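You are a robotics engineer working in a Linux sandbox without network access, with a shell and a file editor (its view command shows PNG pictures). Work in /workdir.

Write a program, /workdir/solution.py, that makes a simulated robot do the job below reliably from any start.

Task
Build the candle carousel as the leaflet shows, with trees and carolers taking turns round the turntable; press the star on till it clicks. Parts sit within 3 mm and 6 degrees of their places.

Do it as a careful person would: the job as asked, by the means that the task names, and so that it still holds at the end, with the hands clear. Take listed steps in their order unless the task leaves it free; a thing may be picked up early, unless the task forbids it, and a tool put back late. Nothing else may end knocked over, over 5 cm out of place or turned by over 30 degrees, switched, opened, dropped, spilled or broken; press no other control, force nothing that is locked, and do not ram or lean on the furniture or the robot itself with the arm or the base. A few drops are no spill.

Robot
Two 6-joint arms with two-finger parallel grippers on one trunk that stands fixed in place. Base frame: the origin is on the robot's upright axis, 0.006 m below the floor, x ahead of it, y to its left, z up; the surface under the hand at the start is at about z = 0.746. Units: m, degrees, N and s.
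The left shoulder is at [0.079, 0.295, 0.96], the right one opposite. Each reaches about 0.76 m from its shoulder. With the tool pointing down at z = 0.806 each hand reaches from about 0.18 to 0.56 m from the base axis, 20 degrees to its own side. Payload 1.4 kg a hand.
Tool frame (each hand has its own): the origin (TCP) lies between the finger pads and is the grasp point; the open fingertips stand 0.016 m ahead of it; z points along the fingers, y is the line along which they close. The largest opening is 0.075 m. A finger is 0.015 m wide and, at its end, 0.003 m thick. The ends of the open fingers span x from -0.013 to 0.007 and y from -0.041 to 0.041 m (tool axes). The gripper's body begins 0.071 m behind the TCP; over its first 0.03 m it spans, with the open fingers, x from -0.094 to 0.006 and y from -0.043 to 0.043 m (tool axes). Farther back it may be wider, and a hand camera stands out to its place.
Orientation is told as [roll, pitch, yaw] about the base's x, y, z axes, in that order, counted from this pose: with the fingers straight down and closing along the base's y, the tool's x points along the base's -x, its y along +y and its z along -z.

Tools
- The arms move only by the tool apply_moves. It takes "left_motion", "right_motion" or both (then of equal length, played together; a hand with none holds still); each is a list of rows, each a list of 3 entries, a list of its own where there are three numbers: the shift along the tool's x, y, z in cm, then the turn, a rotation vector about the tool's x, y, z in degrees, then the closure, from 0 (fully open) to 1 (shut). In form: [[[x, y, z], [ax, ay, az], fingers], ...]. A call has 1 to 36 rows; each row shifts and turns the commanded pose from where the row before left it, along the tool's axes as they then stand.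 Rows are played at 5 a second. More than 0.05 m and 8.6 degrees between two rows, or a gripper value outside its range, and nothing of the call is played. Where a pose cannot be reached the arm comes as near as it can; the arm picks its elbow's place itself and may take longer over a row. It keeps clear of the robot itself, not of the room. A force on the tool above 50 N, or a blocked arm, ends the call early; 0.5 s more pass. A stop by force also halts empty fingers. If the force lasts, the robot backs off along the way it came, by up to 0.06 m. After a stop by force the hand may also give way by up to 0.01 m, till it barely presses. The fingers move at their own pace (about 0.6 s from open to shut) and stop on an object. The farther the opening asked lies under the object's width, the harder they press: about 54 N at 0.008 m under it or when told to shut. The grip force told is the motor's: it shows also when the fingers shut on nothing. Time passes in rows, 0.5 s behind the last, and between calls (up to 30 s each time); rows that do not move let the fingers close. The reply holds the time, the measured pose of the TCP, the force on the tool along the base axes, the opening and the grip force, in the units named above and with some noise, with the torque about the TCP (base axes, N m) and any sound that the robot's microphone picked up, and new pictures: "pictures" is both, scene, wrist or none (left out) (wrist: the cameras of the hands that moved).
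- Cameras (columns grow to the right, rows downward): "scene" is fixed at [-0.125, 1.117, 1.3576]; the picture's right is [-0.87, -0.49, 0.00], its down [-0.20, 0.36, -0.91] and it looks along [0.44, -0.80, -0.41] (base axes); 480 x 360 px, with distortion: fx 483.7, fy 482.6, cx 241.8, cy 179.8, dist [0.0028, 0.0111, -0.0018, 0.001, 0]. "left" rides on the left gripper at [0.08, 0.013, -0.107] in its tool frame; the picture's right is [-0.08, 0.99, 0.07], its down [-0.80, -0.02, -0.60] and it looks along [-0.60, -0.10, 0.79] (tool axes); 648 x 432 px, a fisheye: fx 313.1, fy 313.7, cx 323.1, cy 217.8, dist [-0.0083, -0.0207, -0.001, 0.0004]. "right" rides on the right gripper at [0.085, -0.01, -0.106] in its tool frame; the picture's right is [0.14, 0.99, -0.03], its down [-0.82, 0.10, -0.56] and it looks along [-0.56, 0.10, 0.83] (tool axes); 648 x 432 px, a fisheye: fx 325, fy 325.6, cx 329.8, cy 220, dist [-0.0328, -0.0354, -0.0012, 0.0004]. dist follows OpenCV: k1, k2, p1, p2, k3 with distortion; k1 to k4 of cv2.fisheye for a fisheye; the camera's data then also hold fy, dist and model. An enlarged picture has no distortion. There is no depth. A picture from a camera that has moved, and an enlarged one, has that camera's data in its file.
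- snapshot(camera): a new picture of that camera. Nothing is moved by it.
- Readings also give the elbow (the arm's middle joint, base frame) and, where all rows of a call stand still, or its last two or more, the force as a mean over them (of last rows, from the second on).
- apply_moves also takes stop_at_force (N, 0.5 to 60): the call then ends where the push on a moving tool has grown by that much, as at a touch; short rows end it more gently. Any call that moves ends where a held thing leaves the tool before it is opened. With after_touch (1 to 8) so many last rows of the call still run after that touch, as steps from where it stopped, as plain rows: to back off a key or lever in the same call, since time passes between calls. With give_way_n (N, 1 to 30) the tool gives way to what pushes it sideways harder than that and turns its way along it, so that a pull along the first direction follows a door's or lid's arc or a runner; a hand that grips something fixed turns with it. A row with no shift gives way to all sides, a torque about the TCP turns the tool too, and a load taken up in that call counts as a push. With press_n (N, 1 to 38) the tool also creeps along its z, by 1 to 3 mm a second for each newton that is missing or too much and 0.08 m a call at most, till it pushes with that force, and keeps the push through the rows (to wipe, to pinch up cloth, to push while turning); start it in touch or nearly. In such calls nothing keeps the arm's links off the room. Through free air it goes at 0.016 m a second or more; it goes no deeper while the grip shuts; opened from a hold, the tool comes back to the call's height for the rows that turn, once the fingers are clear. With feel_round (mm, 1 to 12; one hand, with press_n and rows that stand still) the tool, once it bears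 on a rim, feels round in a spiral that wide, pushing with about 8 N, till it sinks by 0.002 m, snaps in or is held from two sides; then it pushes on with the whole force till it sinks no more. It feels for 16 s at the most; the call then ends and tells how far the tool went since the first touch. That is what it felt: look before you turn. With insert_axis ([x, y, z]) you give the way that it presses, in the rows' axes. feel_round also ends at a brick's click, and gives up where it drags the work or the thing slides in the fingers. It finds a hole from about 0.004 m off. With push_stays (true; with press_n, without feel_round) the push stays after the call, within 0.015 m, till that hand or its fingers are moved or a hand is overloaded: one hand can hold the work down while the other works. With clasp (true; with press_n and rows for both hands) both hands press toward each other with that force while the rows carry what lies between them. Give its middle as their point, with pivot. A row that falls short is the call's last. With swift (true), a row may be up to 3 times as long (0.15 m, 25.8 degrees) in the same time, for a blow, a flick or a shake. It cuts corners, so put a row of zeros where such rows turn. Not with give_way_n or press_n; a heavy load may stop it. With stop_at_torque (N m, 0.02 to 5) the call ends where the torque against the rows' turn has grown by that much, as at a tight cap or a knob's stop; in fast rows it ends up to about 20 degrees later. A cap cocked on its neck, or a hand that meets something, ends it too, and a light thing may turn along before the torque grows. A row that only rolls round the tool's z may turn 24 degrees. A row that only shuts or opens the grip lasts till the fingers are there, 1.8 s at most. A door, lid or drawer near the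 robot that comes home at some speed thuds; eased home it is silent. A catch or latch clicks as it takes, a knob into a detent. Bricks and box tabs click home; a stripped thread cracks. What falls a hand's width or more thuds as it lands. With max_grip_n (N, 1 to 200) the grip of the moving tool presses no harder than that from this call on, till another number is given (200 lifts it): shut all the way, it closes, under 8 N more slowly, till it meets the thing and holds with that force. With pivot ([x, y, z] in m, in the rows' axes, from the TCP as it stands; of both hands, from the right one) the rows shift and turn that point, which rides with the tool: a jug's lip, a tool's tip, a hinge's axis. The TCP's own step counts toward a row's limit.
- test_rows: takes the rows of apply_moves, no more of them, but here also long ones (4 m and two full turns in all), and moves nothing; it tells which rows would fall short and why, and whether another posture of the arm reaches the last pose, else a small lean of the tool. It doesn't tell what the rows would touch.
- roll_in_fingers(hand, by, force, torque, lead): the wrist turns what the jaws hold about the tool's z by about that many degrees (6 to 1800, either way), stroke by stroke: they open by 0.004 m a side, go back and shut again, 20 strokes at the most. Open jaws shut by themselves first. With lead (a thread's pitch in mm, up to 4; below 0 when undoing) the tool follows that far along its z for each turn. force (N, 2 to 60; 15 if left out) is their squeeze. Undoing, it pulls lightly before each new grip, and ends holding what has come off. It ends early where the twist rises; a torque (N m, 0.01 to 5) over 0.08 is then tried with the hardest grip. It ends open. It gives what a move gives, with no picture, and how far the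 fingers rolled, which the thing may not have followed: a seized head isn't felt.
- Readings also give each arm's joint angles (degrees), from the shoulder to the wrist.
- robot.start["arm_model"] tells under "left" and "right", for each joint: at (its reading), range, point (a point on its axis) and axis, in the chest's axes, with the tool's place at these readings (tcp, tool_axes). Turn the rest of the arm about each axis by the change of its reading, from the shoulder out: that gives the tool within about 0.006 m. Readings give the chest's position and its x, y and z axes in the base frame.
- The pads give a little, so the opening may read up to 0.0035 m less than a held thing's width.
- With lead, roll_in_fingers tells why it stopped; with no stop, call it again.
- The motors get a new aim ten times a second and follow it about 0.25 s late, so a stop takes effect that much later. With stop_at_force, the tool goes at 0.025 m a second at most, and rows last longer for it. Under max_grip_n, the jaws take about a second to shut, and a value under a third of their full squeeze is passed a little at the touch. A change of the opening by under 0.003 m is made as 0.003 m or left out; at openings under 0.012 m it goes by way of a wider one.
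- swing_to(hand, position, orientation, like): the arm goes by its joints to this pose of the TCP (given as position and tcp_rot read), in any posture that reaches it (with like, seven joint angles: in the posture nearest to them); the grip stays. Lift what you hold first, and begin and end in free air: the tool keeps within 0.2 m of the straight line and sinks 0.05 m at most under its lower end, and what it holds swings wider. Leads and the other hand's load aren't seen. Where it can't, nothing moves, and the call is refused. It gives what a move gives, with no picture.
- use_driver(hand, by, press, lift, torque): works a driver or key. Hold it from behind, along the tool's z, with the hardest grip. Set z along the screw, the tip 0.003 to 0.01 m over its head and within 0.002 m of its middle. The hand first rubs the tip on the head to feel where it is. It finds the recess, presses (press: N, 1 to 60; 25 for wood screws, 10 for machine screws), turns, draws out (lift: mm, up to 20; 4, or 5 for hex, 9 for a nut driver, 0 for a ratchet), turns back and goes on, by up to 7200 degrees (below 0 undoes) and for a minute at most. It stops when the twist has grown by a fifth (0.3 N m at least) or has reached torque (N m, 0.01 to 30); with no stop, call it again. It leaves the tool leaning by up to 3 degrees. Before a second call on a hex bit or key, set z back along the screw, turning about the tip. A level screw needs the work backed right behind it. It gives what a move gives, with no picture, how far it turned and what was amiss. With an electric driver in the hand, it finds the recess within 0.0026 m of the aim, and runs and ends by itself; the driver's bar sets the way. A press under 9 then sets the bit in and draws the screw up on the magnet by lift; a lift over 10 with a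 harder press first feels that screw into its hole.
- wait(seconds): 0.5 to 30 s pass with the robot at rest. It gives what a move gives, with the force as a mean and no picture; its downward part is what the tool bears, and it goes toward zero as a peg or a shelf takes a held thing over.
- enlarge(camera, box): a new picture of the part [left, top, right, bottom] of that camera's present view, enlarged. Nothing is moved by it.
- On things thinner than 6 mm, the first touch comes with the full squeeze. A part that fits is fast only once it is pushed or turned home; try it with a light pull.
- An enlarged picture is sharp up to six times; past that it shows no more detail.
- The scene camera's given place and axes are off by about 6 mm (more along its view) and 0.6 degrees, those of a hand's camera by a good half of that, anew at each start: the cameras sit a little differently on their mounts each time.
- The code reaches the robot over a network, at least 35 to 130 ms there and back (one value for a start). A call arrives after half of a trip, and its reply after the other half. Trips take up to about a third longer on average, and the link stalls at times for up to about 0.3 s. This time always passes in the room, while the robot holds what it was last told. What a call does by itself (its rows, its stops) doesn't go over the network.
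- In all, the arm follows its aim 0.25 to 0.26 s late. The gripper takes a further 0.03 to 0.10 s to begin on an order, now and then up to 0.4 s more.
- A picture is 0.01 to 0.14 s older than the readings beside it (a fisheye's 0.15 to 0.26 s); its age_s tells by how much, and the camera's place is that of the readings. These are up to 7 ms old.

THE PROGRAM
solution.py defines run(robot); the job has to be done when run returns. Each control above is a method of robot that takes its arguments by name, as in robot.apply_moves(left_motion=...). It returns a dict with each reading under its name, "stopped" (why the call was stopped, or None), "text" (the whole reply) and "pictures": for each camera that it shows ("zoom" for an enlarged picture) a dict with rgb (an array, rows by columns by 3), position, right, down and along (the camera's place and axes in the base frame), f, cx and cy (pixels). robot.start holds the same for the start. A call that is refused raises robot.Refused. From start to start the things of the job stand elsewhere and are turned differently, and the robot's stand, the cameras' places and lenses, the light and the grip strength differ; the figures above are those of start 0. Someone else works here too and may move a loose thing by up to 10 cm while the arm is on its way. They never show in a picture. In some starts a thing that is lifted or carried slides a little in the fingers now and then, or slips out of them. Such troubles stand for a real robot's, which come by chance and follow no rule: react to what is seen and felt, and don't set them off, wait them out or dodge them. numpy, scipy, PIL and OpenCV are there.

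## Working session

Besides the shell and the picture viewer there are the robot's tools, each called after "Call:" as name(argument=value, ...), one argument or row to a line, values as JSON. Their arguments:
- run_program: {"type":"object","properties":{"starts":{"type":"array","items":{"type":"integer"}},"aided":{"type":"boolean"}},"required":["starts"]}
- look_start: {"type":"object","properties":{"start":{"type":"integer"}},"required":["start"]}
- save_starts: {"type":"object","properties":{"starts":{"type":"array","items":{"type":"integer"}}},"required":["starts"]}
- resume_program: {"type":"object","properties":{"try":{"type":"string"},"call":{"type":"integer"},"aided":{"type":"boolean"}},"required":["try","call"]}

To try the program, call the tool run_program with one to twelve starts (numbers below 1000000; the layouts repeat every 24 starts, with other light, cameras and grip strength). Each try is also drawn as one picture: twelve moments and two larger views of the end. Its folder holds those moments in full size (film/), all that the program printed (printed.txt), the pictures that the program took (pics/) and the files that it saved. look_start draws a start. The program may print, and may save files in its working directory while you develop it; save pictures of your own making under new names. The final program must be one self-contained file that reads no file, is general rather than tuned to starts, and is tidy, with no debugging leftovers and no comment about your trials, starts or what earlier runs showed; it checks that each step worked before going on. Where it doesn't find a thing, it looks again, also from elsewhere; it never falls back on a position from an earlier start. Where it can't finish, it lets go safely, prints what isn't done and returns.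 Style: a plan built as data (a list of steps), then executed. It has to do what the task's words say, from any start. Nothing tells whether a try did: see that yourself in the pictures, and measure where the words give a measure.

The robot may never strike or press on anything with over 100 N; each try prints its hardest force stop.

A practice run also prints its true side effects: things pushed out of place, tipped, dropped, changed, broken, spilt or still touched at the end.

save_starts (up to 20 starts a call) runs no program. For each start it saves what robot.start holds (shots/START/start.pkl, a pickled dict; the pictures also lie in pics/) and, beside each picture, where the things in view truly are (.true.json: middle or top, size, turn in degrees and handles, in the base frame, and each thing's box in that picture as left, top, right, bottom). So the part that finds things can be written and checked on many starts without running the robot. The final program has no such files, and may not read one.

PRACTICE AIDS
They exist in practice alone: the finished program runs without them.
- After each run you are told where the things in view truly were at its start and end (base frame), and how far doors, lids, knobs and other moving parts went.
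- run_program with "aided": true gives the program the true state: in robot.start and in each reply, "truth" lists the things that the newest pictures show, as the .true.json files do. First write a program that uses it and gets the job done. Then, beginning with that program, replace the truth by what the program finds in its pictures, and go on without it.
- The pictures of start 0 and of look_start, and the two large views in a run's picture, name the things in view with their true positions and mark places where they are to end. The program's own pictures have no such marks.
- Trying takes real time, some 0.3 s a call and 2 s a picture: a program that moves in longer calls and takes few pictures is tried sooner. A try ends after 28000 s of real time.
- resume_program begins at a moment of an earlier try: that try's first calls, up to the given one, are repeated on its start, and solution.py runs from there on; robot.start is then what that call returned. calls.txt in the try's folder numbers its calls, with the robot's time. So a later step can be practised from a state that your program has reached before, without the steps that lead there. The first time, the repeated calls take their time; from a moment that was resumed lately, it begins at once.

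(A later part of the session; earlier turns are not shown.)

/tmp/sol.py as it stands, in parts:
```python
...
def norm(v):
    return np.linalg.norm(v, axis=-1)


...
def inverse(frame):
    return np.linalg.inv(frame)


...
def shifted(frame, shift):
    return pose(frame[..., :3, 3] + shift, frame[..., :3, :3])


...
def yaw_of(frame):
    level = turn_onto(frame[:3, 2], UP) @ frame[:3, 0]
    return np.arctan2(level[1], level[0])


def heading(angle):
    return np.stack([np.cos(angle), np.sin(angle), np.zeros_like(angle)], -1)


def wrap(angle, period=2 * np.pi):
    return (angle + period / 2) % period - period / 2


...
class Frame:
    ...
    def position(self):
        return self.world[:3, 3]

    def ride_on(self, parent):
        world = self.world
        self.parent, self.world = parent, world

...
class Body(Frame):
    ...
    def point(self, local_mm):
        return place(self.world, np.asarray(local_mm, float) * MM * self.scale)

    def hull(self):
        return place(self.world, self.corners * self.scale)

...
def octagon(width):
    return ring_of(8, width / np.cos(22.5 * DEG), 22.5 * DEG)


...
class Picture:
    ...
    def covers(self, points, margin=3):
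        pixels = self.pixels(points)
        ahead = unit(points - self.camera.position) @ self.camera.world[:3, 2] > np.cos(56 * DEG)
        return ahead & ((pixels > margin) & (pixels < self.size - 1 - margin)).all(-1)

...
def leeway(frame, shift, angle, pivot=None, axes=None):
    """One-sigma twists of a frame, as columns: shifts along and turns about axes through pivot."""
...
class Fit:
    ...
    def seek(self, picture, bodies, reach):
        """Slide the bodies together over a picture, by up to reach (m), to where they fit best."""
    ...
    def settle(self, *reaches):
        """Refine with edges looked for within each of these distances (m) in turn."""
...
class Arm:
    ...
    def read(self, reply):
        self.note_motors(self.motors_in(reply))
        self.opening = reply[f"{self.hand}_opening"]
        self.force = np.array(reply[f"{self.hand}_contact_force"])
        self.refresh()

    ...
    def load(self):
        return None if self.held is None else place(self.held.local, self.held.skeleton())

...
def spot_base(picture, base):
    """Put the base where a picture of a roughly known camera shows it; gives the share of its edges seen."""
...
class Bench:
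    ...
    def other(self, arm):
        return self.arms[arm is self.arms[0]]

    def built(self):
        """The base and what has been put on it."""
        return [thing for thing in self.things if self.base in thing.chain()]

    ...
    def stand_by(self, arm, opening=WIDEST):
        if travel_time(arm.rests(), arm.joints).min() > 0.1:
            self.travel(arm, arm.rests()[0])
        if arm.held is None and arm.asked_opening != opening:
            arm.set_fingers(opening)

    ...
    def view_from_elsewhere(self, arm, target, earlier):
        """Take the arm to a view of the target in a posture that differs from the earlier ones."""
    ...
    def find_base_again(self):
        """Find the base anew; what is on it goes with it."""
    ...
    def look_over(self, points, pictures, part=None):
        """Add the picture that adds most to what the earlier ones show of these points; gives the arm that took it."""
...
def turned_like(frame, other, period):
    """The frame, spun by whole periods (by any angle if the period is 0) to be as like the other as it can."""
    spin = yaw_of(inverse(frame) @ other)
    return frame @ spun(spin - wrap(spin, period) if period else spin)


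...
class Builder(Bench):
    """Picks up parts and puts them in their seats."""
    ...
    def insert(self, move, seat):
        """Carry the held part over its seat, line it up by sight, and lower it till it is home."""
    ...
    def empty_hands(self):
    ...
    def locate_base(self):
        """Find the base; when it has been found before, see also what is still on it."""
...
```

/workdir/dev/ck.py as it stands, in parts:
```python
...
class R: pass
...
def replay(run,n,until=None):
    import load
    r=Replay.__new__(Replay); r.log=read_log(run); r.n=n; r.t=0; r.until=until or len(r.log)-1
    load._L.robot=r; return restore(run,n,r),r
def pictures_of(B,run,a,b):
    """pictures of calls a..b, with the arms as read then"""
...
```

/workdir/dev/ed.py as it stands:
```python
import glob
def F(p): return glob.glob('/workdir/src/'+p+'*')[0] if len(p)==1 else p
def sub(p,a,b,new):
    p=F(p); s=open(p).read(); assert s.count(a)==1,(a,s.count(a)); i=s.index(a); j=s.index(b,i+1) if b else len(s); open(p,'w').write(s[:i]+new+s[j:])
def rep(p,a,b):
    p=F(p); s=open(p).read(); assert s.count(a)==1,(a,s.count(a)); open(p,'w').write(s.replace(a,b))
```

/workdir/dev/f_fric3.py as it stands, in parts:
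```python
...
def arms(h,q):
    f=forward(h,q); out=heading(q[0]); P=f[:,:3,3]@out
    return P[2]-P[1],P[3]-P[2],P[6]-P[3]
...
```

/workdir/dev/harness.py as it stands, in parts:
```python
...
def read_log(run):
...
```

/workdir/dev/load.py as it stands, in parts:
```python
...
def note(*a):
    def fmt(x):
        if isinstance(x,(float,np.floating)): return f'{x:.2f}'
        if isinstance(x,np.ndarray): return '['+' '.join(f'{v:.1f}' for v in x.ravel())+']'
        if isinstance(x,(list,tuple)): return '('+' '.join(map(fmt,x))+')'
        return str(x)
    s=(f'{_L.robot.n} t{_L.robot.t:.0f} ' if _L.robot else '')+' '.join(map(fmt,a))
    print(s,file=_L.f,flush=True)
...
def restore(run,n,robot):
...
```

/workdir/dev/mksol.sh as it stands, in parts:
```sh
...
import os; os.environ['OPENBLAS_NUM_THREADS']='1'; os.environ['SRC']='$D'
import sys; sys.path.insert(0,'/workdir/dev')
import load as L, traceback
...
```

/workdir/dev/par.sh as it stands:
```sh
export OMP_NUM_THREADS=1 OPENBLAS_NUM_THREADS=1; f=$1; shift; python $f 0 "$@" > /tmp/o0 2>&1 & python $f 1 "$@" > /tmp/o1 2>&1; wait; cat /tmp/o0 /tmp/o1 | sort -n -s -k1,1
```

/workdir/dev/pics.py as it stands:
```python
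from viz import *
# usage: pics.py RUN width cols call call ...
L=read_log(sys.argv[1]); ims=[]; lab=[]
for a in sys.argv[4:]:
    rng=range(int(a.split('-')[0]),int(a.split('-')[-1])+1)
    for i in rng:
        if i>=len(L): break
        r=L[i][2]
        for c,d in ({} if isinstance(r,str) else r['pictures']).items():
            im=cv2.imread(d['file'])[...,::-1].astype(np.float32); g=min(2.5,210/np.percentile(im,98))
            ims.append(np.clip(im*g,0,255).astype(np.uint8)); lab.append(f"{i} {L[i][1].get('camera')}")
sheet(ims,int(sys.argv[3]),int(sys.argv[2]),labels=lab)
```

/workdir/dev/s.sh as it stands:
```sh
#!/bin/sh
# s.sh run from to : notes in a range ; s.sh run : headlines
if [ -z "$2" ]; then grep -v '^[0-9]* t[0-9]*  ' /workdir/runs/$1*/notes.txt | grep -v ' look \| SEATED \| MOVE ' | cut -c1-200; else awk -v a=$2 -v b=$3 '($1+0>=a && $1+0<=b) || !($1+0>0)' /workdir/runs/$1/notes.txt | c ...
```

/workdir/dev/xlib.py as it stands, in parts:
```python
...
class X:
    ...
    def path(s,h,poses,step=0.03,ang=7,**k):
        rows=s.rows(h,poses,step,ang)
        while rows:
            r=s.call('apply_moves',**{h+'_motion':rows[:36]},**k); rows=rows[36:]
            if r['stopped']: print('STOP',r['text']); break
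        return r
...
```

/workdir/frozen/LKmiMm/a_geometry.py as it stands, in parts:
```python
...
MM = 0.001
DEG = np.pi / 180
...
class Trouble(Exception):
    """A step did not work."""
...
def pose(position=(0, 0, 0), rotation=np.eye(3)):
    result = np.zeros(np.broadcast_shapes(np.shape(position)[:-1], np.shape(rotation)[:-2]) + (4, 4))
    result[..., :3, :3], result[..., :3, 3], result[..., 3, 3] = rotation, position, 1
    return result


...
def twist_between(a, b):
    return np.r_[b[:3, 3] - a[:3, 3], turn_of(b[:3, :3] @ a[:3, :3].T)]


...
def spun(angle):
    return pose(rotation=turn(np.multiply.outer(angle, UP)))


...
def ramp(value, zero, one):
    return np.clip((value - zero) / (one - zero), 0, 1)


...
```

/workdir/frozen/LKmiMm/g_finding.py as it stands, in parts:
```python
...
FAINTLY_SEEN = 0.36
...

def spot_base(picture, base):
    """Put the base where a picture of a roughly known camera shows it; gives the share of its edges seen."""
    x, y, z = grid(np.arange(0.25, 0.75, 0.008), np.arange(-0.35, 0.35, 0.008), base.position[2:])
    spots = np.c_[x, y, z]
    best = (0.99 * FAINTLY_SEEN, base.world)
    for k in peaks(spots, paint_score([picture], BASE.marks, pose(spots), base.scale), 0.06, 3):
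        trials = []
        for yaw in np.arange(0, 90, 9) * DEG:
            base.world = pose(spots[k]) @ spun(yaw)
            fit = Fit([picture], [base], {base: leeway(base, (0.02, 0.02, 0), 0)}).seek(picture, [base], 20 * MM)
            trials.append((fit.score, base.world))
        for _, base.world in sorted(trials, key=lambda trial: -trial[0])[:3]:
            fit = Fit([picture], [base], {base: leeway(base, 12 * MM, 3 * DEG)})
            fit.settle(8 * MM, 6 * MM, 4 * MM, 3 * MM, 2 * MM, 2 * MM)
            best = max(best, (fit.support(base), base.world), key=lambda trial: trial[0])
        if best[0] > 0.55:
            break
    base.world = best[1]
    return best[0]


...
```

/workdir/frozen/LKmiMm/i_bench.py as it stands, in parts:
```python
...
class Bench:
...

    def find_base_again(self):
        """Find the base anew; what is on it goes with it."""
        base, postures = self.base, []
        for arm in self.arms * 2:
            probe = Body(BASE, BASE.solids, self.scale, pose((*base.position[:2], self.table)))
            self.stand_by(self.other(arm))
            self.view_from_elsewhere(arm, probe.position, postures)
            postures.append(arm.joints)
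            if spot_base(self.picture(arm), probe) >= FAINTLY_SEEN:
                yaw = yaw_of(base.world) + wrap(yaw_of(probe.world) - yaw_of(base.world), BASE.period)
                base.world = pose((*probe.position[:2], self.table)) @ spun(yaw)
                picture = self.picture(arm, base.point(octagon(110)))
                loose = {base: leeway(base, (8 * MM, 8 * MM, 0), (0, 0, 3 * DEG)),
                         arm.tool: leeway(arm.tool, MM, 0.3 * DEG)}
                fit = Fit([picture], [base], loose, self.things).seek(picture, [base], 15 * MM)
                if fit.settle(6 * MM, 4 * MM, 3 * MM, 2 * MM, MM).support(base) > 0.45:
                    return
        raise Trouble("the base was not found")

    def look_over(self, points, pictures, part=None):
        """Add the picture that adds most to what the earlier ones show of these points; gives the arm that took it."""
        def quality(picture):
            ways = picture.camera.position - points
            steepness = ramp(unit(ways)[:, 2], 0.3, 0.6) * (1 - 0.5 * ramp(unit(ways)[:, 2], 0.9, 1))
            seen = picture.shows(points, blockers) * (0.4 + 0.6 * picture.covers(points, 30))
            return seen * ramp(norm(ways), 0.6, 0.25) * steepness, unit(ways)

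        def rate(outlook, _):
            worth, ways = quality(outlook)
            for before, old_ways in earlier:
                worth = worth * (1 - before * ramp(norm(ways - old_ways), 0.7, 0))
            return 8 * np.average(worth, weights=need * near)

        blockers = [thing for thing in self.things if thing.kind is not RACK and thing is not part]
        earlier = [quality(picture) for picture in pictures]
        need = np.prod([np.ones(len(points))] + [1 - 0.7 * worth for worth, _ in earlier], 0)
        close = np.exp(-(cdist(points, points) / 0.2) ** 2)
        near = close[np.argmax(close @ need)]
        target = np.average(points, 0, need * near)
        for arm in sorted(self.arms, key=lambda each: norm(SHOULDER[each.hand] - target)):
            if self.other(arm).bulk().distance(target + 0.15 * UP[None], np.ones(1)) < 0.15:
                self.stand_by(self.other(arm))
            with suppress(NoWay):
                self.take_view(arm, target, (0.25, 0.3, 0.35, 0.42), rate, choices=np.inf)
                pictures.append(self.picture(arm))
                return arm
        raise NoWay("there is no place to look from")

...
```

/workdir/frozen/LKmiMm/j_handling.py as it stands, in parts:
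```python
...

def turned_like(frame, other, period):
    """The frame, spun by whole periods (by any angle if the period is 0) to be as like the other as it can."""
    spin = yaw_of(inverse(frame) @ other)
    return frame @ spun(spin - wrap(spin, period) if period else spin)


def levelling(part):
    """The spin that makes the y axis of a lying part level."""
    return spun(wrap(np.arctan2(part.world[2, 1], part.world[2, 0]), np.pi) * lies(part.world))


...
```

```bash
cd /workdir/dev && cat > /tmp/t3.py <<'E'
import sys; sys.path.insert(0,'/workdir/dev')
from ck import *
import load
B,r=replay('032_start119',555,571)
L=load._L if hasattr(load,'_L') else load
g=Builder.find_base_again.__globals__
sb=g['spot_base']
def spy(p,b):
    v=sb(p,b); print('spot',round(v,2),(b.position/MM).round(),round(yaw_of(b.world)/DEG)); return v
g['spot_base']=spy
su=Fit.support
def spy2(self,*b):
    v=su(self,*b); print('  support',round(v,2)); return v
Fit.support=spy2
print(B.base.position,yaw_of(B.base.world)/DEG,FAINTLY_SEEN)
B.empty_hands()
try: B.locate_base()
except Trouble as e: print(e)
E
python /tmp/t3.py 2>&1 | tail -20; python pics.py 032_start119 400 4 556-571; cat ../src/g_finding.py | head -60
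```

```text
  support 0.3
  support 0.35
  support 0.25
  support 0.26
  support 0.23
  support 0.31
  support 0.35
  support 0.26
spot 0.36 [343. 255. 729.] 0
  support 0.34
  support 0.29
  support 0.34
  support 0.15
  support 0.18
  support 0.14
  support 0.12
  support 0.14
  support 0.13
spot 0.36 [343. 255. 729.] 0
the base was not found


# ---------------------------------------------------------------- finding things

FAINTLY_SEEN = 0.36
CLEARLY_SEEN, BARELY_SEEN = 0.75, 0.3


def paint_score(pictures, marks, poses, scale):
    """How well the pictures show a part's colours at each of these poses."""
    result = np.zeros(len(poses))
    for mark in marks:
        for sign, spots in ((1, mark.inside * MM * scale), (-1, mark.outside * MM * scale)):
            amount, seen = 0, 0.15 * max(len(spots), 1)
            for picture in pictures:
                side = unit(np.cross(poses[:, :3, 2], picture.camera.position - poses[:, :3, 3]))
                steps = np.stack([np.cross(side, poses[:, :3, 2]), side], 1)
                values, weights = picture.sample(mark.colour, place(poses, spots[:, :3]) + spots[:, 3:] @ steps)
                amount, seen = amount + values.sum(1), seen + weights.sum(1)
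            result += sign * amount / seen
    return result / len(marks)


def spot_base(picture, base):
    """Put the base where a picture of a roughly known camera shows it; gives the share of its edges seen."""
    x, y, z = grid(np.arange(0.25, 0.75, 0.008), np.arange(-0.35, 0.35, 0.008), base.position[2:])
    spots = np.c_[x, y, z]
    best = (0.99 * FAINTLY_SEEN, base.world)
    for k in peaks(spots, paint_score([picture], BASE.marks, pose(spots), base.scale), 0.06, 3):
        trials = []
        for yaw in np.arange(0, 90, 9) * DEG:
            base.world = pose(spots[k]) @ spun(yaw)
            fit = Fit([picture], [base], {base: leeway(base, (0.02, 0.02, 0), 0)}).seek(picture, [base], 20 * MM)
            trials.append((fit.score, base.world))
        for _, base.world in sorted(trials, key=lambda trial: -trial[0])[:3]:
            fit = Fit([picture], [base], {base: leeway(base, 12 * MM, 3 * DEG)})
            fit.settle(8 * MM, 6 * MM, 4 * MM, 3 * MM, 2 * MM, 2 * MM)
            best = max(best, (fit.support(base), base.world), key=lambda trial: trial[0])
        if best[0] > 0.55:
            break
    base.world = best[1]
    return best[0]


@lru_cache(None)
def resting_poses(kind, lean):
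    """The poses of a part that rests on a level top at this lean, with the middle of its first mark over the origin."""
    spins = np.arange(0, kind.period, 90 * DEG if kind is STAR else 7.5 * DEG) if kind in (STAR, CROSS) else [0]
    yaw, spin = grid(np.arange(0, 360 if lean else 1, 15) * DEG, spins)
    poses = spun(yaw) @ pitched(lean) @ spun(spin)
    key = place(poses, kind.marks[0].inside[:, :3]).mean(1) * MM
    lowest = place(poses, Body(kind, kind.solids).corners)[..., 2].min(1)
    return shifted(poses, -np.c_[key[:, :2], lowest]), key[0, 2] - lowest[0]


def likely_poses(pictures, kind, lean, spots, scale, count):
    """A few poses for each of the places whose colours are most like those of a part."""
    rests, height = resting_poses(kind, lean)
    front, best = kind.marks[0].inside[0, 3] * MM * np.cos(lean), []
    for colour in [kind.marks[0].colour] + ["yellow"] * bool(lean and kind is PILLAR):
```

View /tmp/m.png

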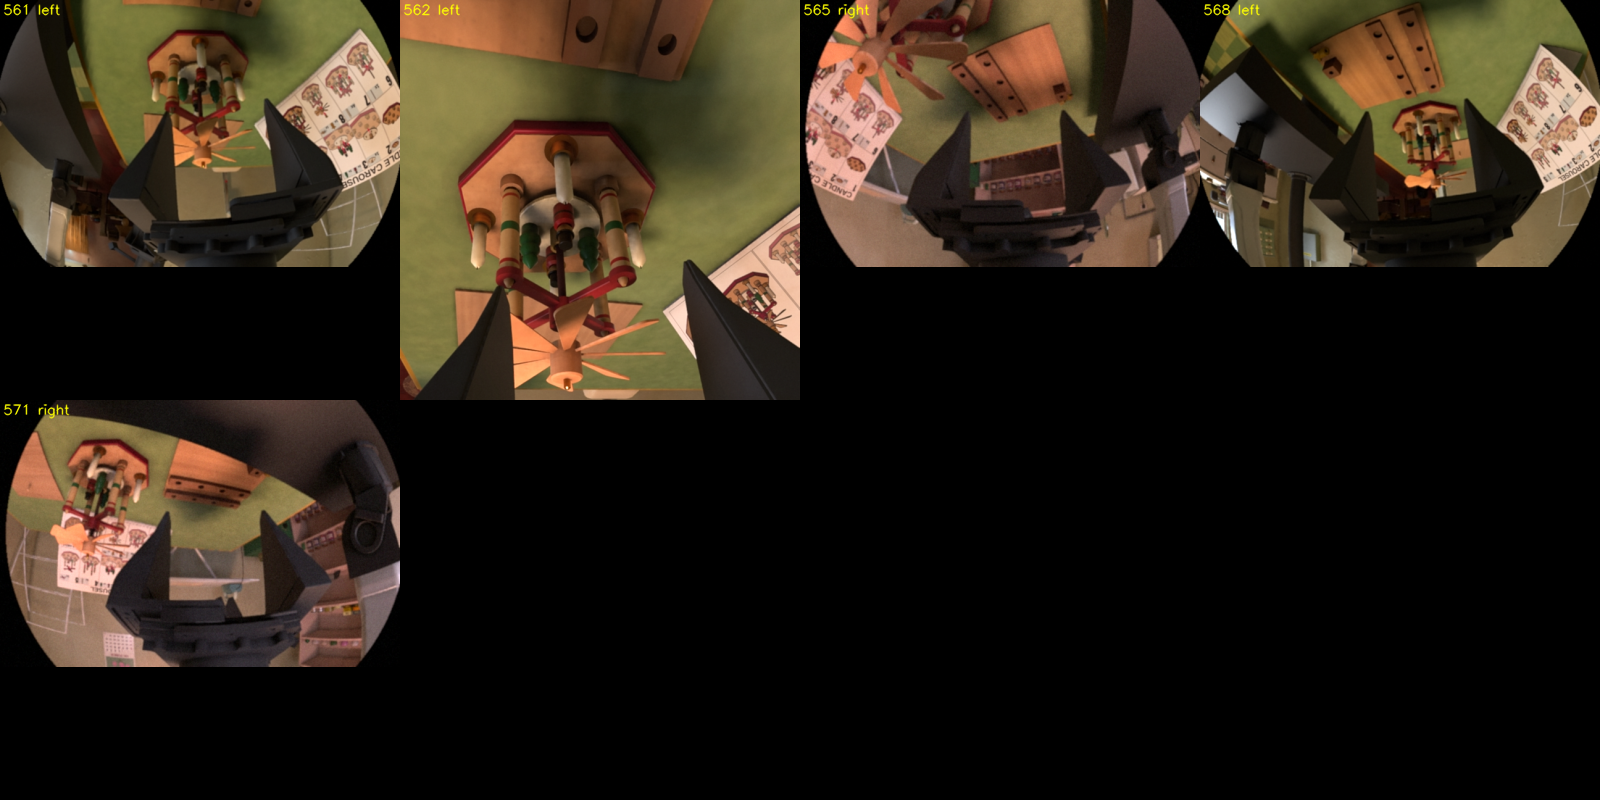

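```bash
cd /workdir/dev && python /tmp/t3.py 2>&1 | tr '\n' ' ' | sed 's/support//g' | cut -c1-900; echo; cat ../src/e_pictures.py
```

```text
[0.4  0.03 0.73] 17.17536513503632 0.36    0.42    0.33    0.42    0.21    0.22    0.17    0.59    0.46    0.15 spot 0.59 [340. 261. 728.] 56    0.16    0.16    0.13    0.15    0.26    0.2    0.19    0.16    0.14    0.12 spot 0.36 [343. 255. 729.] 0    0.33    0.3    0.35    0.25    0.26    0.23    0.31    0.35    0.26 spot 0.36 [343. 255. 729.] 0    0.34    0.29    0.34    0.15    0.18    0.14    0.12    0.14    0.13 spot 0.36 [343. 255. 729.] 0 the base was not found 



# ---------------------------------------------------------------- pictures and model fitting

DIRECTIONS = 12
TABLE_HEIGHT = 0.74
TABLE_HUE = np.array([0.04, 0.47])


def camera_pose(data):
    axes = np.array([data["right"], data["down"], data["along"]], float).T
    return pose(data["position"], Rotation.from_matrix(axes).as_matrix())


def percent(shares):
    return np.rint(100 * shares).astype(np.uint8)


class Picture:
    """A camera's picture, with the frame of the camera that took it."""

    def __init__(self, data, camera, screens=()):
        self.rgb = np.asarray(data["rgb"])
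        self.camera = camera
        self.size = np.array(self.rgb.shape[1::-1])
        self.focal = np.array([data["f"], data.get("fy", data["f"])])
        self.centre = np.array([data["cx"], data["cy"]])
        self.lens = np.asarray(data["dist"]) if data.get("model") == "fisheye" else None
        self.screens = list(screens)
        self.cache = {}

    def _bent(self, angle):
        return angle * np.polyval(np.r_[self.lens[::-1], 1], angle ** 2)

    def pixels(self, points):
        local = place(inverse(self.camera.world), points)
        if self.lens is None:
            return self.centre + self.focal * local[..., :2] / np.maximum(local[..., 2:], 1e-4)
        angle = np.minimum(np.arctan2(norm(local[..., :2]), local[..., 2]), 1.35)
        return self.centre + self.focal * unit(local[..., :2]) * self._bent(angle)[..., None]

    def rays(self, pixels):
        flat = (np.asarray(pixels, float) - self.centre) / self.focal
        angle = np.arctan(norm(flat)) if self.lens is None else norm(flat)
        for _ in range(0 if self.lens is None else 8):
            angle = np.minimum(angle + norm(flat) - self._bent(angle), 1.5)
        local = np.concatenate([unit(flat) * np.sin(angle)[..., None], np.cos(angle)[..., None]], -1)
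        return local @ self.camera.world[:3, :3].T

    def on_level(self, pixels, height):
        rays, eye = self.rays(pixels), self.camera.position
        return eye + rays * (height - eye[2]) / np.minimum(rays[..., 2:], -0.05)

    def covers(self, points, margin=3):
        pixels = self.pixels(points)
        ahead = unit(points - self.camera.position) @ self.camera.world[:3, 2] > np.cos(56 * DEG)
        return ahead & ((pixels > margin) & (pixels < self.size - 1 - margin)).all(-1)

    def shows(self, points, bodies):
        seen = self.covers(points)
        for body in list(bodies) + self.screens:
            if seen.any():
                seen[seen] = ~body.hides(points[seen], self.camera.position)
        return seen

    def grain(self, point):
        """The length that one pixel covers at a point."""
        way = point - self.camera.position
        return (norm(way) if self.lens is not None else abs(way @ self.camera.world[:3, 2])) / self.focal[0]

    def level_for(self, length, point):
        """The coarsest level of the pyramid whose pixels cover no more than a length."""
        return int(np.clip(np.log2(length / self.grain(point)), 0, 3))

    def colours(self):
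        """For each named colour, how many percent of it each pixel has; "free" marks those that no screen covers."""
        if "colours" not in self.cache:
            pixels = np.stack(grid(np.arange(4, self.size[1], 8), np.arange(4, self.size[0], 8))[::-1], 1)
            free = self.shows(self.camera.position + 0.45 * self.rays(pixels), [])
            free = free.reshape(self.size[::-1] // 8).astype(np.float32)
            on_table = (np.abs(self.on_level(pixels, TABLE_HEIGHT)[:, :2] - (0.43, 0)) < (0.25, 0.5)).all(1)
            ground = free * on_table.reshape(free.shape)
            red, green, blue = cv2.split(np.log(cv2.GaussianBlur(self.rgb.astype(np.float32), (0, 0), 1.0) + 6))
            hues, table = np.stack([red - green, green - blue], -1), TABLE_HUE
            for _ in range(5):
                weights = ground * np.exp(-(norm(hues[4::8, 4::8] - table) / 0.08) ** 2) + 1e-9
                table = np.average(hues[4::8, 4::8], (0, 1), np.stack([weights] * 2, -1))
            warmth, yellow = np.moveaxis(hues - table, -1, 0)
            weights = ground + 0.02 * free + 1e-6
            around = np.divide(*(cv2.GaussianBlur(weights * each, (0, 0), 6) for each in (blue[4::8, 4::8], 1)))
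            light = blue - cv2.resize(around, tuple(self.size))
            golden = (yellow - 0.5 * np.abs(warmth - 0.35)).clip(0) * ramp(warmth, 0.05, 0.2)
            narrow, wide = (np.ones((int(share * self.focal[0]),) * 2, np.uint8) for share in (0.1, 0.17))
            backing = cv2.dilate(cv2.erode(cv2.GaussianBlur(golden, (0, 0), 3), narrow), wide)
            shares = {
                "green": ramp(warmth, -0.04, -0.28), "red": ramp(warmth, 0.42, 0.75),
                "wood": ramp(warmth, 0.05, 0.2) * ramp(warmth, 0.75, 0.55), "warm": ramp(warmth, 0.1, 0.2),
                "yellow": ramp(golden, 0, 0.75) * ramp(golden - backing, 0.03, 0.2),
                "white": ramp(light - yellow, 0, 0.8) * ramp(warmth, 0.5, 0.3),
                "dark": ramp(light + yellow, 0.1, -0.7) * ramp(warmth, -0.15, 0) * ramp(warmth, 0.75, 0.55),
                "unscreened": cv2.resize(cv2.erode(free, None), tuple(self.size))}
            self.cache["colours"] = {name: percent(share) for name, share in shares.items()}
            self.blank([])
        return self.cache["colours"]

    def blank(self, bodies):
        """Leave the colours of just these bodies out of later searches."""
        free = self.colours()["free"] = self.colours()["unscreened"].copy()
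        for body in bodies:
            for corners in (place(body.world, solid.corners * body.scale) for solid in body.solids):
                if self.covers(corners).any():
                    cv2.fillConvexPoly(free, cv2.convexHull(np.rint(self.pixels(corners)).astype(np.int32)), 0)

    def sample(self, colour, points):
        """How much of a colour the points show, and whether they are in sight.

        The colour "spokes" stands for edges that run toward the middle of the points.
        """
        pixels = self.pixels(points)
        columns, rows = np.moveaxis(np.clip(np.rint(pixels), 0, self.size - 1).astype(int), -1, 0)
        within = (columns % (self.size[0] - 1) > 0) & (rows % (self.size[1] - 1) > 0)
        seen = self.colours()["free"][rows, columns] / 100 * within
        if colour == "spokes":
            across = (pixels - pixels.sum(-2, keepdims=True) / max(pixels.shape[-2], 1))[..., ::-1] * [1, -1]
            return 3 * self.edge_score(pixels, across, 0) * seen, seen
        return self.colours()[colour][rows, columns] / 100 * seen, seen

    def slopes(self, level):
        """Colour gradients at a level of the pyramid, in units of the picture's noise."""
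        if ("slopes", level) not in self.cache:
            image = self.rgb.astype(np.float32)
            for _ in range(level):
                image = cv2.pyrDown(image)
            image = np.log(cv2.GaussianBlur(image, (0, 0), 1.0 if level == 0 else 0.6) + 30)
            image = image @ np.array([[0.33, 1, 0.4], [0.33, -1, 0.4], [0.33, 0, -0.8]], np.float32)
            slopes = np.stack([cv2.Sobel(image, -1, 1, 0), cv2.Sobel(image, -1, 0, 1)]) / 8
            noise = 1.48 * np.median(np.abs(slopes[:, ::3, ::3]), axis=(0, 1, 2))
            self.cache["slopes", level] = slopes / np.clip(noise, 0.002, 0.008).astype(np.float32)
        return self.cache["slopes", level]

    def edge_maps(self, level):
        """For each direction of an edge's normal, how well (percent) each pixel lies on such an edge."""
        if ("maps", level) not in self.cache:
            gx, gy = self.slopes(level)
            a, b = (cv2.GaussianBlur(m.sum(-1), (0, 0), 0.6) for m in (gx * gx - gy * gy, 2 * gx * gy))
            size, angle = np.hypot(a, b) ** 0.5, np.arctan2(b, a) / 2
            columns, rows = np.meshgrid(*(np.arange(n, dtype=np.float32) for n in size.shape[::-1]))
            beside = [cv2.remap(size, columns + s * np.cos(angle), rows + s * np.sin(angle), cv2.INTER_LINEAR)
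                      for s in (-1, 1, -3, 3)]
            crest = np.maximum(size - np.minimum(beside[2], beside[3]) - 1, 0) * (size >= np.maximum(*beside[:2]))
            crest = crest ** 2 / (crest ** 2 + 9)
            maps = (crest * np.maximum(np.cos(2 * (angle - np.pi * k / DIRECTIONS)), 0) ** 3 for k in range(DIRECTIONS))
            self.cache["maps", level] = np.array([percent(cv2.GaussianBlur(m, (0, 0), 1.0) * 2.5) for m in maps])
        return self.cache["maps", level]

    def edge_score(self, pixels, normals, level):
        """How well points with these normals lie on edges, from 0 to about 1 each."""
        maps = self.edge_maps(level)
        bins = np.rint(np.arctan2(normals[..., 1], normals[..., 0]) / np.pi * DIRECTIONS).astype(int) % DIRECTIONS
        at = np.clip(np.rint(pixels / 2 ** level).astype(int), 0, np.array(maps.shape[:0:-1]) - 1)
        return maps[bins, at[..., 1], at[..., 0]] / 100

    def edges_near(self, pixels, normals, reach):
        """Offsets (pixels) and weights of the strongest edges along each normal."""
        level = int(np.clip(np.log2(reach / 6), 0, 3))
        half = int(np.ceil(reach / 2 ** level)) + 1
        tangents = normals[:, ::-1] * [-1, 1]
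        spots = (pixels[:, None, None] / 2 ** level + np.arange(-half, half + 1)[:, None, None] * normals[:, None, None]
                 + np.array([-2.0, 0, 2.0])[:, None] * tangents[:, None, None])
        spots = spots.reshape(len(pixels), -1, 2).astype(np.float32)
        gx, gy = (cv2.remap(s, spots, None, cv2.INTER_LINEAR).reshape(len(pixels), -1, 3, 3).mean(2)
                  for s in self.slopes(level))
        across = norm(gx * normals[:, :1, None] + gy * normals[:, 1:, None])
        skew = norm(gx * tangents[:, :1, None] + gy * tangents[:, 1:, None])[:, 1:-1]
        before, here, after = across[:, :-2], across[:, 1:-1], across[:, 2:]
        size = np.maximum(here - 1.5 * skew - 1, 0) * ((here > before) & (here >= after))
        offsets = np.arange(1 - half, half) + 0.5 * (after - before) / np.maximum(2 * here - before - after, 1e-6)
        best = np.argsort(-size, axis=1)[:, :3]
        size = np.take_along_axis(size, best, 1)
        return np.take_along_axis(offsets, best, 1) * 2 ** level * (size > 0), size / (size + 3)


class Trace:
    """The edges of a body that a picture should show."""

    def __init__(self, picture, body, others=(), spacing=6):
        self.picture, self.body = picture, body
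        step = max(spacing * picture.grain(body.position), 0.6 * MM)
        points, directions, outward = body.outline(picture.camera.position, step)
        foreshortening = ramp(norm(np.cross(directions, unit(points - picture.camera.position))), 0, 0.6)
        seen = picture.shows(points + SKIN * outward, [body] + [b for b in others if b is not body])
        seen &= np.diff(np.rint(np.cumsum(foreshortening)), prepend=0) > 0
        self.local = place(inverse(body.world), points[seen])
        self.directions = directions[seen] @ body.world[:3, :3]
        self.update()

    def update(self):
        self.points = place(self.body.world, self.local)
        self.pixels = self.picture.pixels(self.points)
        ahead = self.picture.pixels(place(self.body.world, self.local + 1e-5 * self.directions))
        self.normals = unit(ahead - self.pixels)[:, ::-1] * [1, -1]

    def match(self, reach):
        """Note the edges within reach (m) of each point, and how a shift of the point moves it over them."""
        self.pull = np.stack([((self.picture.pixels(self.points + 1e-5 * axis) - self.pixels) * self.normals).sum(1)
                              for axis in np.eye(3)], 1) / 1e-5
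        self.reach = max(reach * np.median(norm(self.pull)), 2.5)
        self.offsets, self.weights = self.picture.edges_near(self.pixels, self.normals, self.reach)

    def support(self, slack=0.35 * MM):
        """For each point, how clearly an edge lies on it."""
        if not len(self.points):
            return np.zeros(0)
        self.update()
        self.match(2 * slack)
        return (np.minimum(2 * self.weights, 1) * (np.abs(self.offsets) < self.reach / 2.2)).max(1)


def rarity(normals):
    """Weights that give edges of a rare direction more say."""
    weights = 1 / (0.25 + ((normals @ normals.T) ** 8).mean(1))
    return weights / weights.sum()


def leeway(frame, shift, angle, pivot=None, axes=None):
    """One-sigma twists of a frame, as columns: shifts along and turns about axes through pivot."""
    axes = np.eye(3) if axes is None else axes
    arm = np.zeros(3) if pivot is None else frame.position - pivot
    twists = [np.r_[size * axis, 0, 0, 0] for size, axis in zip(np.broadcast_to(shift, 3), axes.T) if size]
    twists += [size * np.r_[np.cross(axis, arm), axis] for size, axis in zip(np.broadcast_to(angle, 3), axes.T) if size]
    return np.array(twists).T


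class Fit:
    """Moves the loose frames, within their leeway, till the bodies' edges lie on those of the pictures."""

    def __init__(self, pictures, bodies, loose, others=()):
        self.pictures, self.bodies, self.loose = pictures, bodies, loose
        self.others = list(dict.fromkeys(list(bodies) + list(others)))
        ends = np.cumsum([0] + [twists.shape[1] for twists in loose.values()])
        self.columns = {frame: slice(a, b) for frame, a, b in zip(loose, ends, ends[1:])}
        self.moved, self.outset = np.zeros(ends[-1]), {frame: frame.local for frame in loose}
        self.stiffness = np.eye(ends[-1])
        self.traces, self.score = [], 0.0

    def trace(self, reach):
        traces = [Trace(picture, body, self.others) for picture in self.pictures for body in self.bodies]
        self.traces = [trace for trace in traces if len(trace.points) > 3]
        for trace in self.traces:
            trace.match(reach)
        return bool(self.traces)

    def motion(self, points, frame, against):
        """How points riding on frame move against another frame, for each free parameter."""
        result = np.zeros((len(points), 3, len(self.moved)))
        for sign, chain in ((1, frame.chain()), (-1, against.chain())):
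            for link in (link for link in chain if link in self.loose):
                twists = self.loose[link]
                swing = np.cross(twists[3:].T[None], (points - link.position)[:, None])
                result[:, :, self.columns[link]] += sign * (twists[:3] + swing.transpose(0, 2, 1))
        return result

    def apply(self, step):
        for frame in sorted(self.loose, key=lambda frame: -len(frame.chain())):
            frame.world = nudged(frame.world, self.loose[frame] @ step[self.columns[frame]])
        self.moved += step

    def seek(self, picture, bodies, reach):
        """Slide the bodies together over a picture, by up to reach (m), to where they fit best."""
        traces = [Trace(picture, body, self.others) for body in bodies]
        points, pixels, normals = (np.concatenate([getattr(t, name) for t in traces])
                                   for name in ("points", "pixels", "normals"))
        if len(points) < 10:
            return self
        middle, thin = points.mean(0), slice(None, None, 1 + len(points) // 400)
        span = reach / picture.grain(middle)
        level = picture.level_for(min(reach / 6, 0.9 * MM), middle)
        steps = np.arange(-np.ceil(span / 2 ** level), np.ceil(span / 2 ** level) + 1) * 2 ** level
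        shifts = np.stack(np.meshgrid(steps, steps), -1).reshape(-1, 2)
        scores = np.concatenate([picture.edge_score(pixels[thin] + row[:, None], normals[thin], level)
                                 for row in np.split(shifts, len(steps))]) @ rarity(normals[thin])
        best = shifts[np.argmax(scores * (1 - 0.15 * (norm(shifts) / span) ** 2))]
        self.score = scores.max()
        slope = (picture.pixels(middle + 1e-5 * np.eye(3)) - picture.pixels(middle)).T / 1e-5
        effect = slope @ self.motion(middle[None], bodies[0], picture.camera)[0]
        gain = np.linalg.solve(self.stiffness, effect.T)
        self.apply(gain @ np.linalg.solve(effect @ gain + 0.25 * np.eye(2), best))
        self.stiffness += effect.T @ effect / 4 ** level
        return self

    def try_spins(self, body):
        """Turn a resting body about its own axis to where it fits best."""
        trials, count = [], 18 if body.kind.period else 1
        poses = body.world @ spun(np.arange(count) / count * body.kind.period)
        lowest = place(poses, body.corners)[..., 2].min(1)
        for body.world in poses[lowest > lowest.max() - 2.5 * MM]:
            traces = [Trace(picture, body) for picture in self.pictures]
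            scores = [t.picture.edge_score(t.pixels, t.normals, t.picture.level_for(MM, body.position)) for t in traces]
            trials.append((np.concatenate(scores + [np.zeros(5)]).mean(), body.world))
        body.world = max(trials, key=lambda trial: trial[0])[1]
        return self

    def settle(self, *reaches):
        """Refine with edges looked for within each of these distances (m) in turn."""
        for reach in reaches:
            if not self.trace(reach):
                break
            effect = np.concatenate([np.einsum("ni,nik->nk", t.pull, self.motion(t.points, t.body, t.picture.camera))
                                     for t in self.traces])
            offsets = np.concatenate([t.offsets for t in self.traces])
            weights = np.concatenate([t.weights for t in self.traces])
            spans = np.concatenate([np.full(len(t.points), t.reach) for t in self.traces])
            step = np.zeros(len(self.moved))
            for share in (0.5, 0.4, 0.33, 0.27, 0.22, 0.2):
                width = np.maximum(share * spans, 0.6)
                belief = weights * np.exp(-0.5 * ((offsets - (effect @ step)[:, None]) / width[:, None]) ** 2)
                total = belief.sum(1) + 1e-9
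                weighted = effect.T * total / (total + 0.15) / (2 * width) ** 2
                self.stiffness = weighted @ effect + np.eye(len(step))
                step = np.linalg.solve(self.stiffness, weighted @ ((belief * offsets).sum(1) / total) - self.moved)
            self.apply(step)
        return self

    def undo(self):
        for frame, local in self.outset.items():
            frame.local = local

    def support(self, *bodies):
        """The share of the bodies' visible edges that the pictures bear out."""
        return np.concatenate([np.zeros(5)] + [t.support() for t in self.traces if t.body in bodies]).mean()

    def misses(self, body):
        """Whether the pictures should show a body well, but show neither its edges nor its colours."""
        clear = [t.picture for t in self.traces
                 if t.body is body and share_in_sight(t.picture, body, self.others) > 0.7]
        return bool(clear) and (self.support(body) < body.kind.contrast
                                and paint_score(clear, body.kind.marks, body.world[None], body.scale)[0] < 0.15)
```

```bash
cd /workdir/dev && python - <<'E'
from ed import *
sub('i','    def find_base_again(self):','    def look_over(','''    def fit_base(self, arm):
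        """Fit the base, flat on the table, to an enlarged picture; gives the share of its edges seen, and its pose."""
        base = self.base
        base.world = pose((*base.position[:2], self.table)) @ spun(yaw_of(base.world))
        picture = self.picture(arm, base.point(octagon(110)))
        loose = {base: leeway(base, (8 * MM, 8 * MM, 0), (0, 0, 3 * DEG)), arm.tool: leeway(arm.tool, MM, 0.3 * DEG)}
        fit = Fit([picture], [base], loose, self.things).seek(picture, [base], 15 * MM)
        fit.settle(6 * MM, 4 * MM, 3 * MM, 2 * MM, MM)
        return fit.support(base) * ramp(picture.covers(base.hull()).mean(), 0, 0.7), base.world

    def find_base_again(self):
        """Find the base anew, where it was or else anywhere on the table; what is on it goes with it."""
        base, known, postures = self.base, self.base.world, []
        for arm in self.arms * 2:
            self.stand_by(self.other(arm))
            self.view_from_elsewhere(arm, base.position, postures)
            postures.append(arm.joints)
            support, seen = self.fit_base(arm)
            if support < 0.6 and spot_base(self.picture(arm), base, self.built()) >= FAINTLY_SEEN:
                base.world = turned_like(base.world, known, BASE.period)
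                support, seen = max((support, seen), self.fit_base(arm), key=lambda trial: trial[0])
            note("base again", support, twist_between(known, seen) / UNITS)
            if support > 0.45:
                base.world = seen
                return
            base.world = known
        raise Trouble("the base was not found")

''')
rep('g','''def spot_base(picture, base):
    """Put the base where a picture of a roughly known camera shows it; gives the share of its edges seen."""''','''def spot_base(picture, base, riders=()):
    """Put the base where a picture of a roughly known camera shows it; gives the share of its edges seen."""''')
rep('g','''            fit = Fit([picture], [base], {base: leeway(base, (0.02, 0.02, 0), 0)}).seek(picture, [base], 20 * MM)
            trials.append((fit.score, base.world))''','''            fit = Fit([picture], [base], {base: leeway(base, (0.02, 0.02, 0), 0)}, riders)
            trials.append((fit.seek(picture, [base], 20 * MM).score, base.world))''')
rep('g','{base: leeway(base, 12 * MM, 3 * DEG)})','{base: leeway(base, 12 * MM, 3 * DEG)}, riders)')
s=open(F('j')).read(); i=s.index('def turned_like'); j=s.index('def levelling'); blk=s[i:j]; open(F('j'),'w').write(s[:i]+s[j:])
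print(blk)
E
sed -n 40,130p ../src/a_geometry.py
```

```text
def turned_like(frame, other, period):
    """The frame, spun by whole periods (by any angle if the period is 0) to be as like the other as it can."""
    spin = yaw_of(inverse(frame) @ other)
    return frame @ spun(spin - wrap(spin, period) if period else spin)





def turn_of(matrix):
    return Rotation.from_matrix(matrix).as_rotvec()


def turn_onto(a, b):
    """The shortest rotation that takes direction a to direction b."""
    axis = np.cross(a, b)
    return turn(unit(axis) * np.arctan2(norm(axis), np.dot(a, b)))


def pose(position=(0, 0, 0), rotation=np.eye(3)):
    result = np.zeros(np.broadcast_shapes(np.shape(position)[:-1], np.shape(rotation)[:-2]) + (4, 4))
    result[..., :3, :3], result[..., :3, 3], result[..., 3, 3] = rotation, position, 1
    return result


def inverse(frame):
    return np.linalg.inv(frame)


def place(frame, points):
    origin = frame[:3, 3] if frame.ndim == 2 else frame[..., None, :3, 3]
    return np.asarray(points, float) @ frame[..., :3, :3].swapaxes(-1, -2) + origin


def shifted(frame, shift):
    return pose(frame[..., :3, 3] + shift, frame[..., :3, :3])


def nudged(frame, twist):
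    """The frame shifted by twist[:3] and turned about its own origin by twist[3:]."""
    return pose(frame[:3, 3] + twist[:3], turn(twist[3:]) @ frame[:3, :3])


def twist_between(a, b):
    return np.r_[b[:3, 3] - a[:3, 3], turn_of(b[:3, :3] @ a[:3, :3].T)]


def lean_of(frame):
    return np.arccos(np.clip(frame[..., 2, 2], -1, 1))


def lies(frame):
    return lean_of(frame) > 45 * DEG


def yaw_of(frame):
    level = turn_onto(frame[:3, 2], UP) @ frame[:3, 0]
    return np.arctan2(level[1], level[0])


def heading(angle):
    return np.stack([np.cos(angle), np.sin(angle), np.zeros_like(angle)], -1)


def wrap(angle, period=2 * np.pi):
    return (angle + period / 2) % period - period / 2


def spun(angle):
    return pose(rotation=turn(np.multiply.outer(angle, UP)))


def pitched(angle):
    return pose(rotation=turn(np.multiply.outer(angle, [0, 1, 0])))


def hand_pose(position, yaw, tilt):
    """The tool with its fingers leaning by tilt from straight down, toward the heading yaw."""
    return pose(position) @ spun(yaw) @ pitched(-tilt) @ pose(rotation=FINGERS_DOWN)


def grid(*values):
    """All combinations of the values, as one array for each."""
    return [a.ravel() for a in np.meshgrid(*values, indexing="ij")]


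def ramp(value, zero, one):
    return np.clip((value - zero) / (one - zero), 0, 1)


def peaks(points, scores, apart, count):
    """Indices of the best scores whose points keep apart from each other."""
    scores, found = scores.copy(), []
    while len(found) < count and len(scores) and scores.max() > -np.inf:
        found.append(int(scores.argmax()))
        scores[norm(points - points[found[-1]]) < apart] = -np.inf
    return found
```

```bash
cd /workdir/dev && python - <<'E'
from ed import *
rep('a','def hand_pose(','''def turned_like(frame, other, period):
    """The frame, spun by whole periods (by any angle if the period is 0) to be as like the other as it can."""
    spin = yaw_of(inverse(frame) @ other)
    return frame @ spun(spin - wrap(spin, period) if period else spin)


def hand_pose(''')
E
cat > t_again.py <<'E'
from ck import *
import glob,time
cases=[]
for f in sorted(glob.glob('/workdir/runs/02[89]*/notes.txt')+glob.glob('/workdir/runs/03[02]*/notes.txt')):
    ns=[int(l.split()[0]) for l in open(f) if ' TROUBLE ' in l]
    cases+=[(f.split('/')[-2],n) for n in ns[:2]]
rng=np.random.default_rng(0)
for RUN,n in cases[int(sys.argv[1])::2]:
    try:
        B=restore(RUN,n,R()); L=read_log(RUN)
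        i=next(i for i in range(n+1,len(L)) if L[i][0]=='snapshot')
        if L[i+1][0]!='enlarge' or not B.calibrated: print(RUN,n,'no zoom'); continue
    except Exception as e: print(RUN,n,'skip'); continue
    for a in B.arms:
        if a.held: a.held.ride_on(None); B.things.remove(a.held); a.held=None
        a.drift=np.zeros(6)
    arm=B.arms[L[i][1]['camera']=='right']; known=B.base.world
    def pic(a,points=None): return pictures_of(B,RUN,i,i+1)[points is not None]
    B.picture=pic
    s0,W=B.fit_base(arm); B.base.world=known
    t=time.time(); s1=spot_base(pic(arm),B.base,B.built()); t=time.time()-t; B.base.world=turned_like(B.base.world,known,BASE.period); s2,W2=B.fit_base(arm)
    out=[]
    for d in (18,25,35,50):
        B.base.world=shifted(W2,d*MM*heading(rng.uniform(0,7)))@spun(rng.normal()*0.1); s,X=B.fit_base(arm); out.append(f'{s:.2f}/{norm((X-W2)[:3,3])/MM:.0f}')
    print(RUN,n,len(B.seated),f'known {s0:.2f} moved {norm((W-known)[:3,3])/MM:.0f} | spot {s1:.2f} {t:.0f}s fit {s2:.2f} diff {norm((W2-W)[:3,3])/MM:.0f} |',*out,flush=True)
E
sh par.sh t_again.py
```

```text
028_start64 51 0 known 0.83 moved 0 | spot 0.67 0s fit 0.83 diff 0 | 0.83/0 0.83/1 0.37/8 0.06/59
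028_start65 50 0 known 0.82 moved 2 | spot 0.75 1s fit 0.82 diff 0 | 0.37/4 0.46/3 0.07/23 0.10/38
028_start67 193 4 known 0.85 moved 2 | spot 0.72 1s fit 0.85 diff 0 | 0.85/0 0.36/5 0.07/26 0.10/49
028_start70 199 4 known 0.80 moved 2 | spot 0.67 1s fit 0.80 diff 0 | 0.80/0 0.28/4 0.13/17 0.07/33
028_start71 174 0 known 0.84 moved 1 | spot 0.77 1s fit 0.84 diff 0 | 0.84/0 0.84/0 0.06/30 0.06/47
028_start64 515 no zoom
028_start65 71 0 known 0.81 moved 0 | spot 0.75 1s fit 0.81 diff 0 | 0.81/0 0.81/0 0.12/24 0.08/53
028_start70 52 0 known 0.06 moved 2 | spot 0.69 1s fit 0.81 diff 94 | 0.42/3 0.17/6 0.09/43 0.10/43
028_start71 100 0 known 0.84 moved 3 | spot 0.74 1s fit 0.84 diff 0 | 0.84/0 0.37/4 0.08/26 0.08/58
029_start65 209 4 known 0.79 moved 1 | spot 0.76 1s fit 0.79 diff 0 | 0.34/5 0.35/5 0.11/21 0.07/49
029_start71 617 13 known 0.78 moved 0 | spot 0.66 1s fit 0.78 diff 0 | 0.78/0 0.10/16 0.12/25 0.06/48
029_start72 534 13 known 0.79 moved 1 | spot 0.53 1s fit 0.79 diff 0 | 0.79/0 0.27/6 0.09/18 0.13/56
029_start65 171 4 known 0.80 moved 0 | spot 0.75 1s fit 0.80 diff 0 | 0.79/0 0.41/4 0.10/15 0.09/47
029_start71 517 13 known 0.77 moved 4 | spot 0.64 1s fit 0.77 diff 0 | 0.77/0 0.77/0 0.14/33 0.10/44
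029_start72 499 13 known 0.74 moved 2 | spot 0.54 1s fit 0.74 diff 0 | 0.24/3 0.28/7 0.08/23 0.09/37
030_start95 548 16 known 0.74 moved 1 | spot 0.55 1s fit 0.75 diff 0 | 0.74/0 0.29/3 0.14/9 0.13/51
030_start95 510 no zoom
030_start96 106 0 known 0.11 moved 9 | spot 0.69 1s fit 0.77 diff 85 | 0.77/0 0.21/7 0.06/20 0.07/37
032_start119 555 16 known 0.79 moved 1 | spot 0.60 1s fit 0.79 diff 0 | 0.79/0 0.17/22 0.28/9 0.13/52
032_start78 145 3 known 0.78 moved 0 | spot 0.70 1s fit 0.78 diff 0 | 0.14/11 0.78/0 0.08/49 0.07/50
032_start119 571 16 known 0.02 moved 11 | spot 0.55 1s fit 0.78 diff 242 | 0.78/1 0.78/1 0.13/18 0.11/41
032_start92 509 16 known 0.84 moved 3 | spot 0.76 1s fit 0.84 diff 0 | 0.84/0 0.18/7 0.08/33 0.10/59
```

```bash
cd /workdir/dev && python - <<'E'
from ed import *
sub('i','    def fit_base(self, arm):','    def look_over(','''    def sees_base(self, arm):
        """Fit the base, flat on the table, to an enlarged picture; tells whether that bears it out."""
        base = self.base
        base.world = pose((*base.position[:2], self.table)) @ spun(yaw_of(base.world))
        picture = self.picture(arm, base.point(octagon(110)))
        loose = {base: leeway(base, (8 * MM, 8 * MM, 0), (0, 0, 3 * DEG)), arm.tool: leeway(arm.tool, MM, 0.3 * DEG)}
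        fit = Fit([picture], [base], loose, self.things).seek(picture, [base], 15 * MM)
        fit.settle(6 * MM, 4 * MM, 3 * MM, 2 * MM, MM)
        note("base again", fit.support(base), base.position / MM)
        return fit.support(base) > 0.55 and picture.covers(base.hull()).mean() > 0.6

    def find_base_again(self):
        """Find the base anew, where it was or else anywhere on the table; what is on it goes with it."""
        base, known, postures = self.base, self.base.world, []
        for arm in self.arms * 2:
            self.stand_by(self.other(arm))
            self.view_from_elsewhere(arm, base.position, postures)
            postures.append(arm.joints)
            if self.sees_base(arm):
                return
            if spot_base(self.picture(arm), base, self.built()) >= FAINTLY_SEEN:
                base.world = turned_like(base.world, known, BASE.period)
                if self.sees_base(arm):
                    return
            base.world = known
        raise Trouble("the base was not found")

''')
E
python pics.py 032_start78 520 3 120-122 145-146; sh s.sh 032_start78 45 128 200 2>/dev/null | grep -E "stock|star|MOVE|near" || (cd ..; sh dev/s.sh 032_start78 45 128 200 | grep -E "stock|star|MOVE|near")
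```

```text
47 t91 stock 8 ((star 0.82)) ()
50 t112   close star [-1.1 -3.1 0.0 2.8 2.8 1.3] (0.87)
50 t112  scrutiny star [439.7 291.6 742.5] 101.67 merit 0.84 0.87 spare 0.46
50 t112 MOVE base left 1.11 tilt 24.00
52 t116   near [1.6 3.9 -0.2 -0.3 -0.1 -0.2] ()
69 t139 MOVE turntable [0.0 0.0 18.6] right 1.35 tilt 16.00 (31 35)
71 t143   near [-0.1 -0.8 0.5 -0.4 0.0 0.3] ()
92 t166 MOVE caroler [32.1 0.0 18.0] left 2.11 tilt 40.00 (15 19)
94 t172   near [-0.5 0.6 -0.3 0.2 0.0 0.3] ()
120 t201 MOVE tree [-0.0 -32.1 18.0] left 1.59 tilt 0.00 (18 22)
122 t207   near [0.7 -0.3 0.2 0.0 -0.0 -0.1] ()
```

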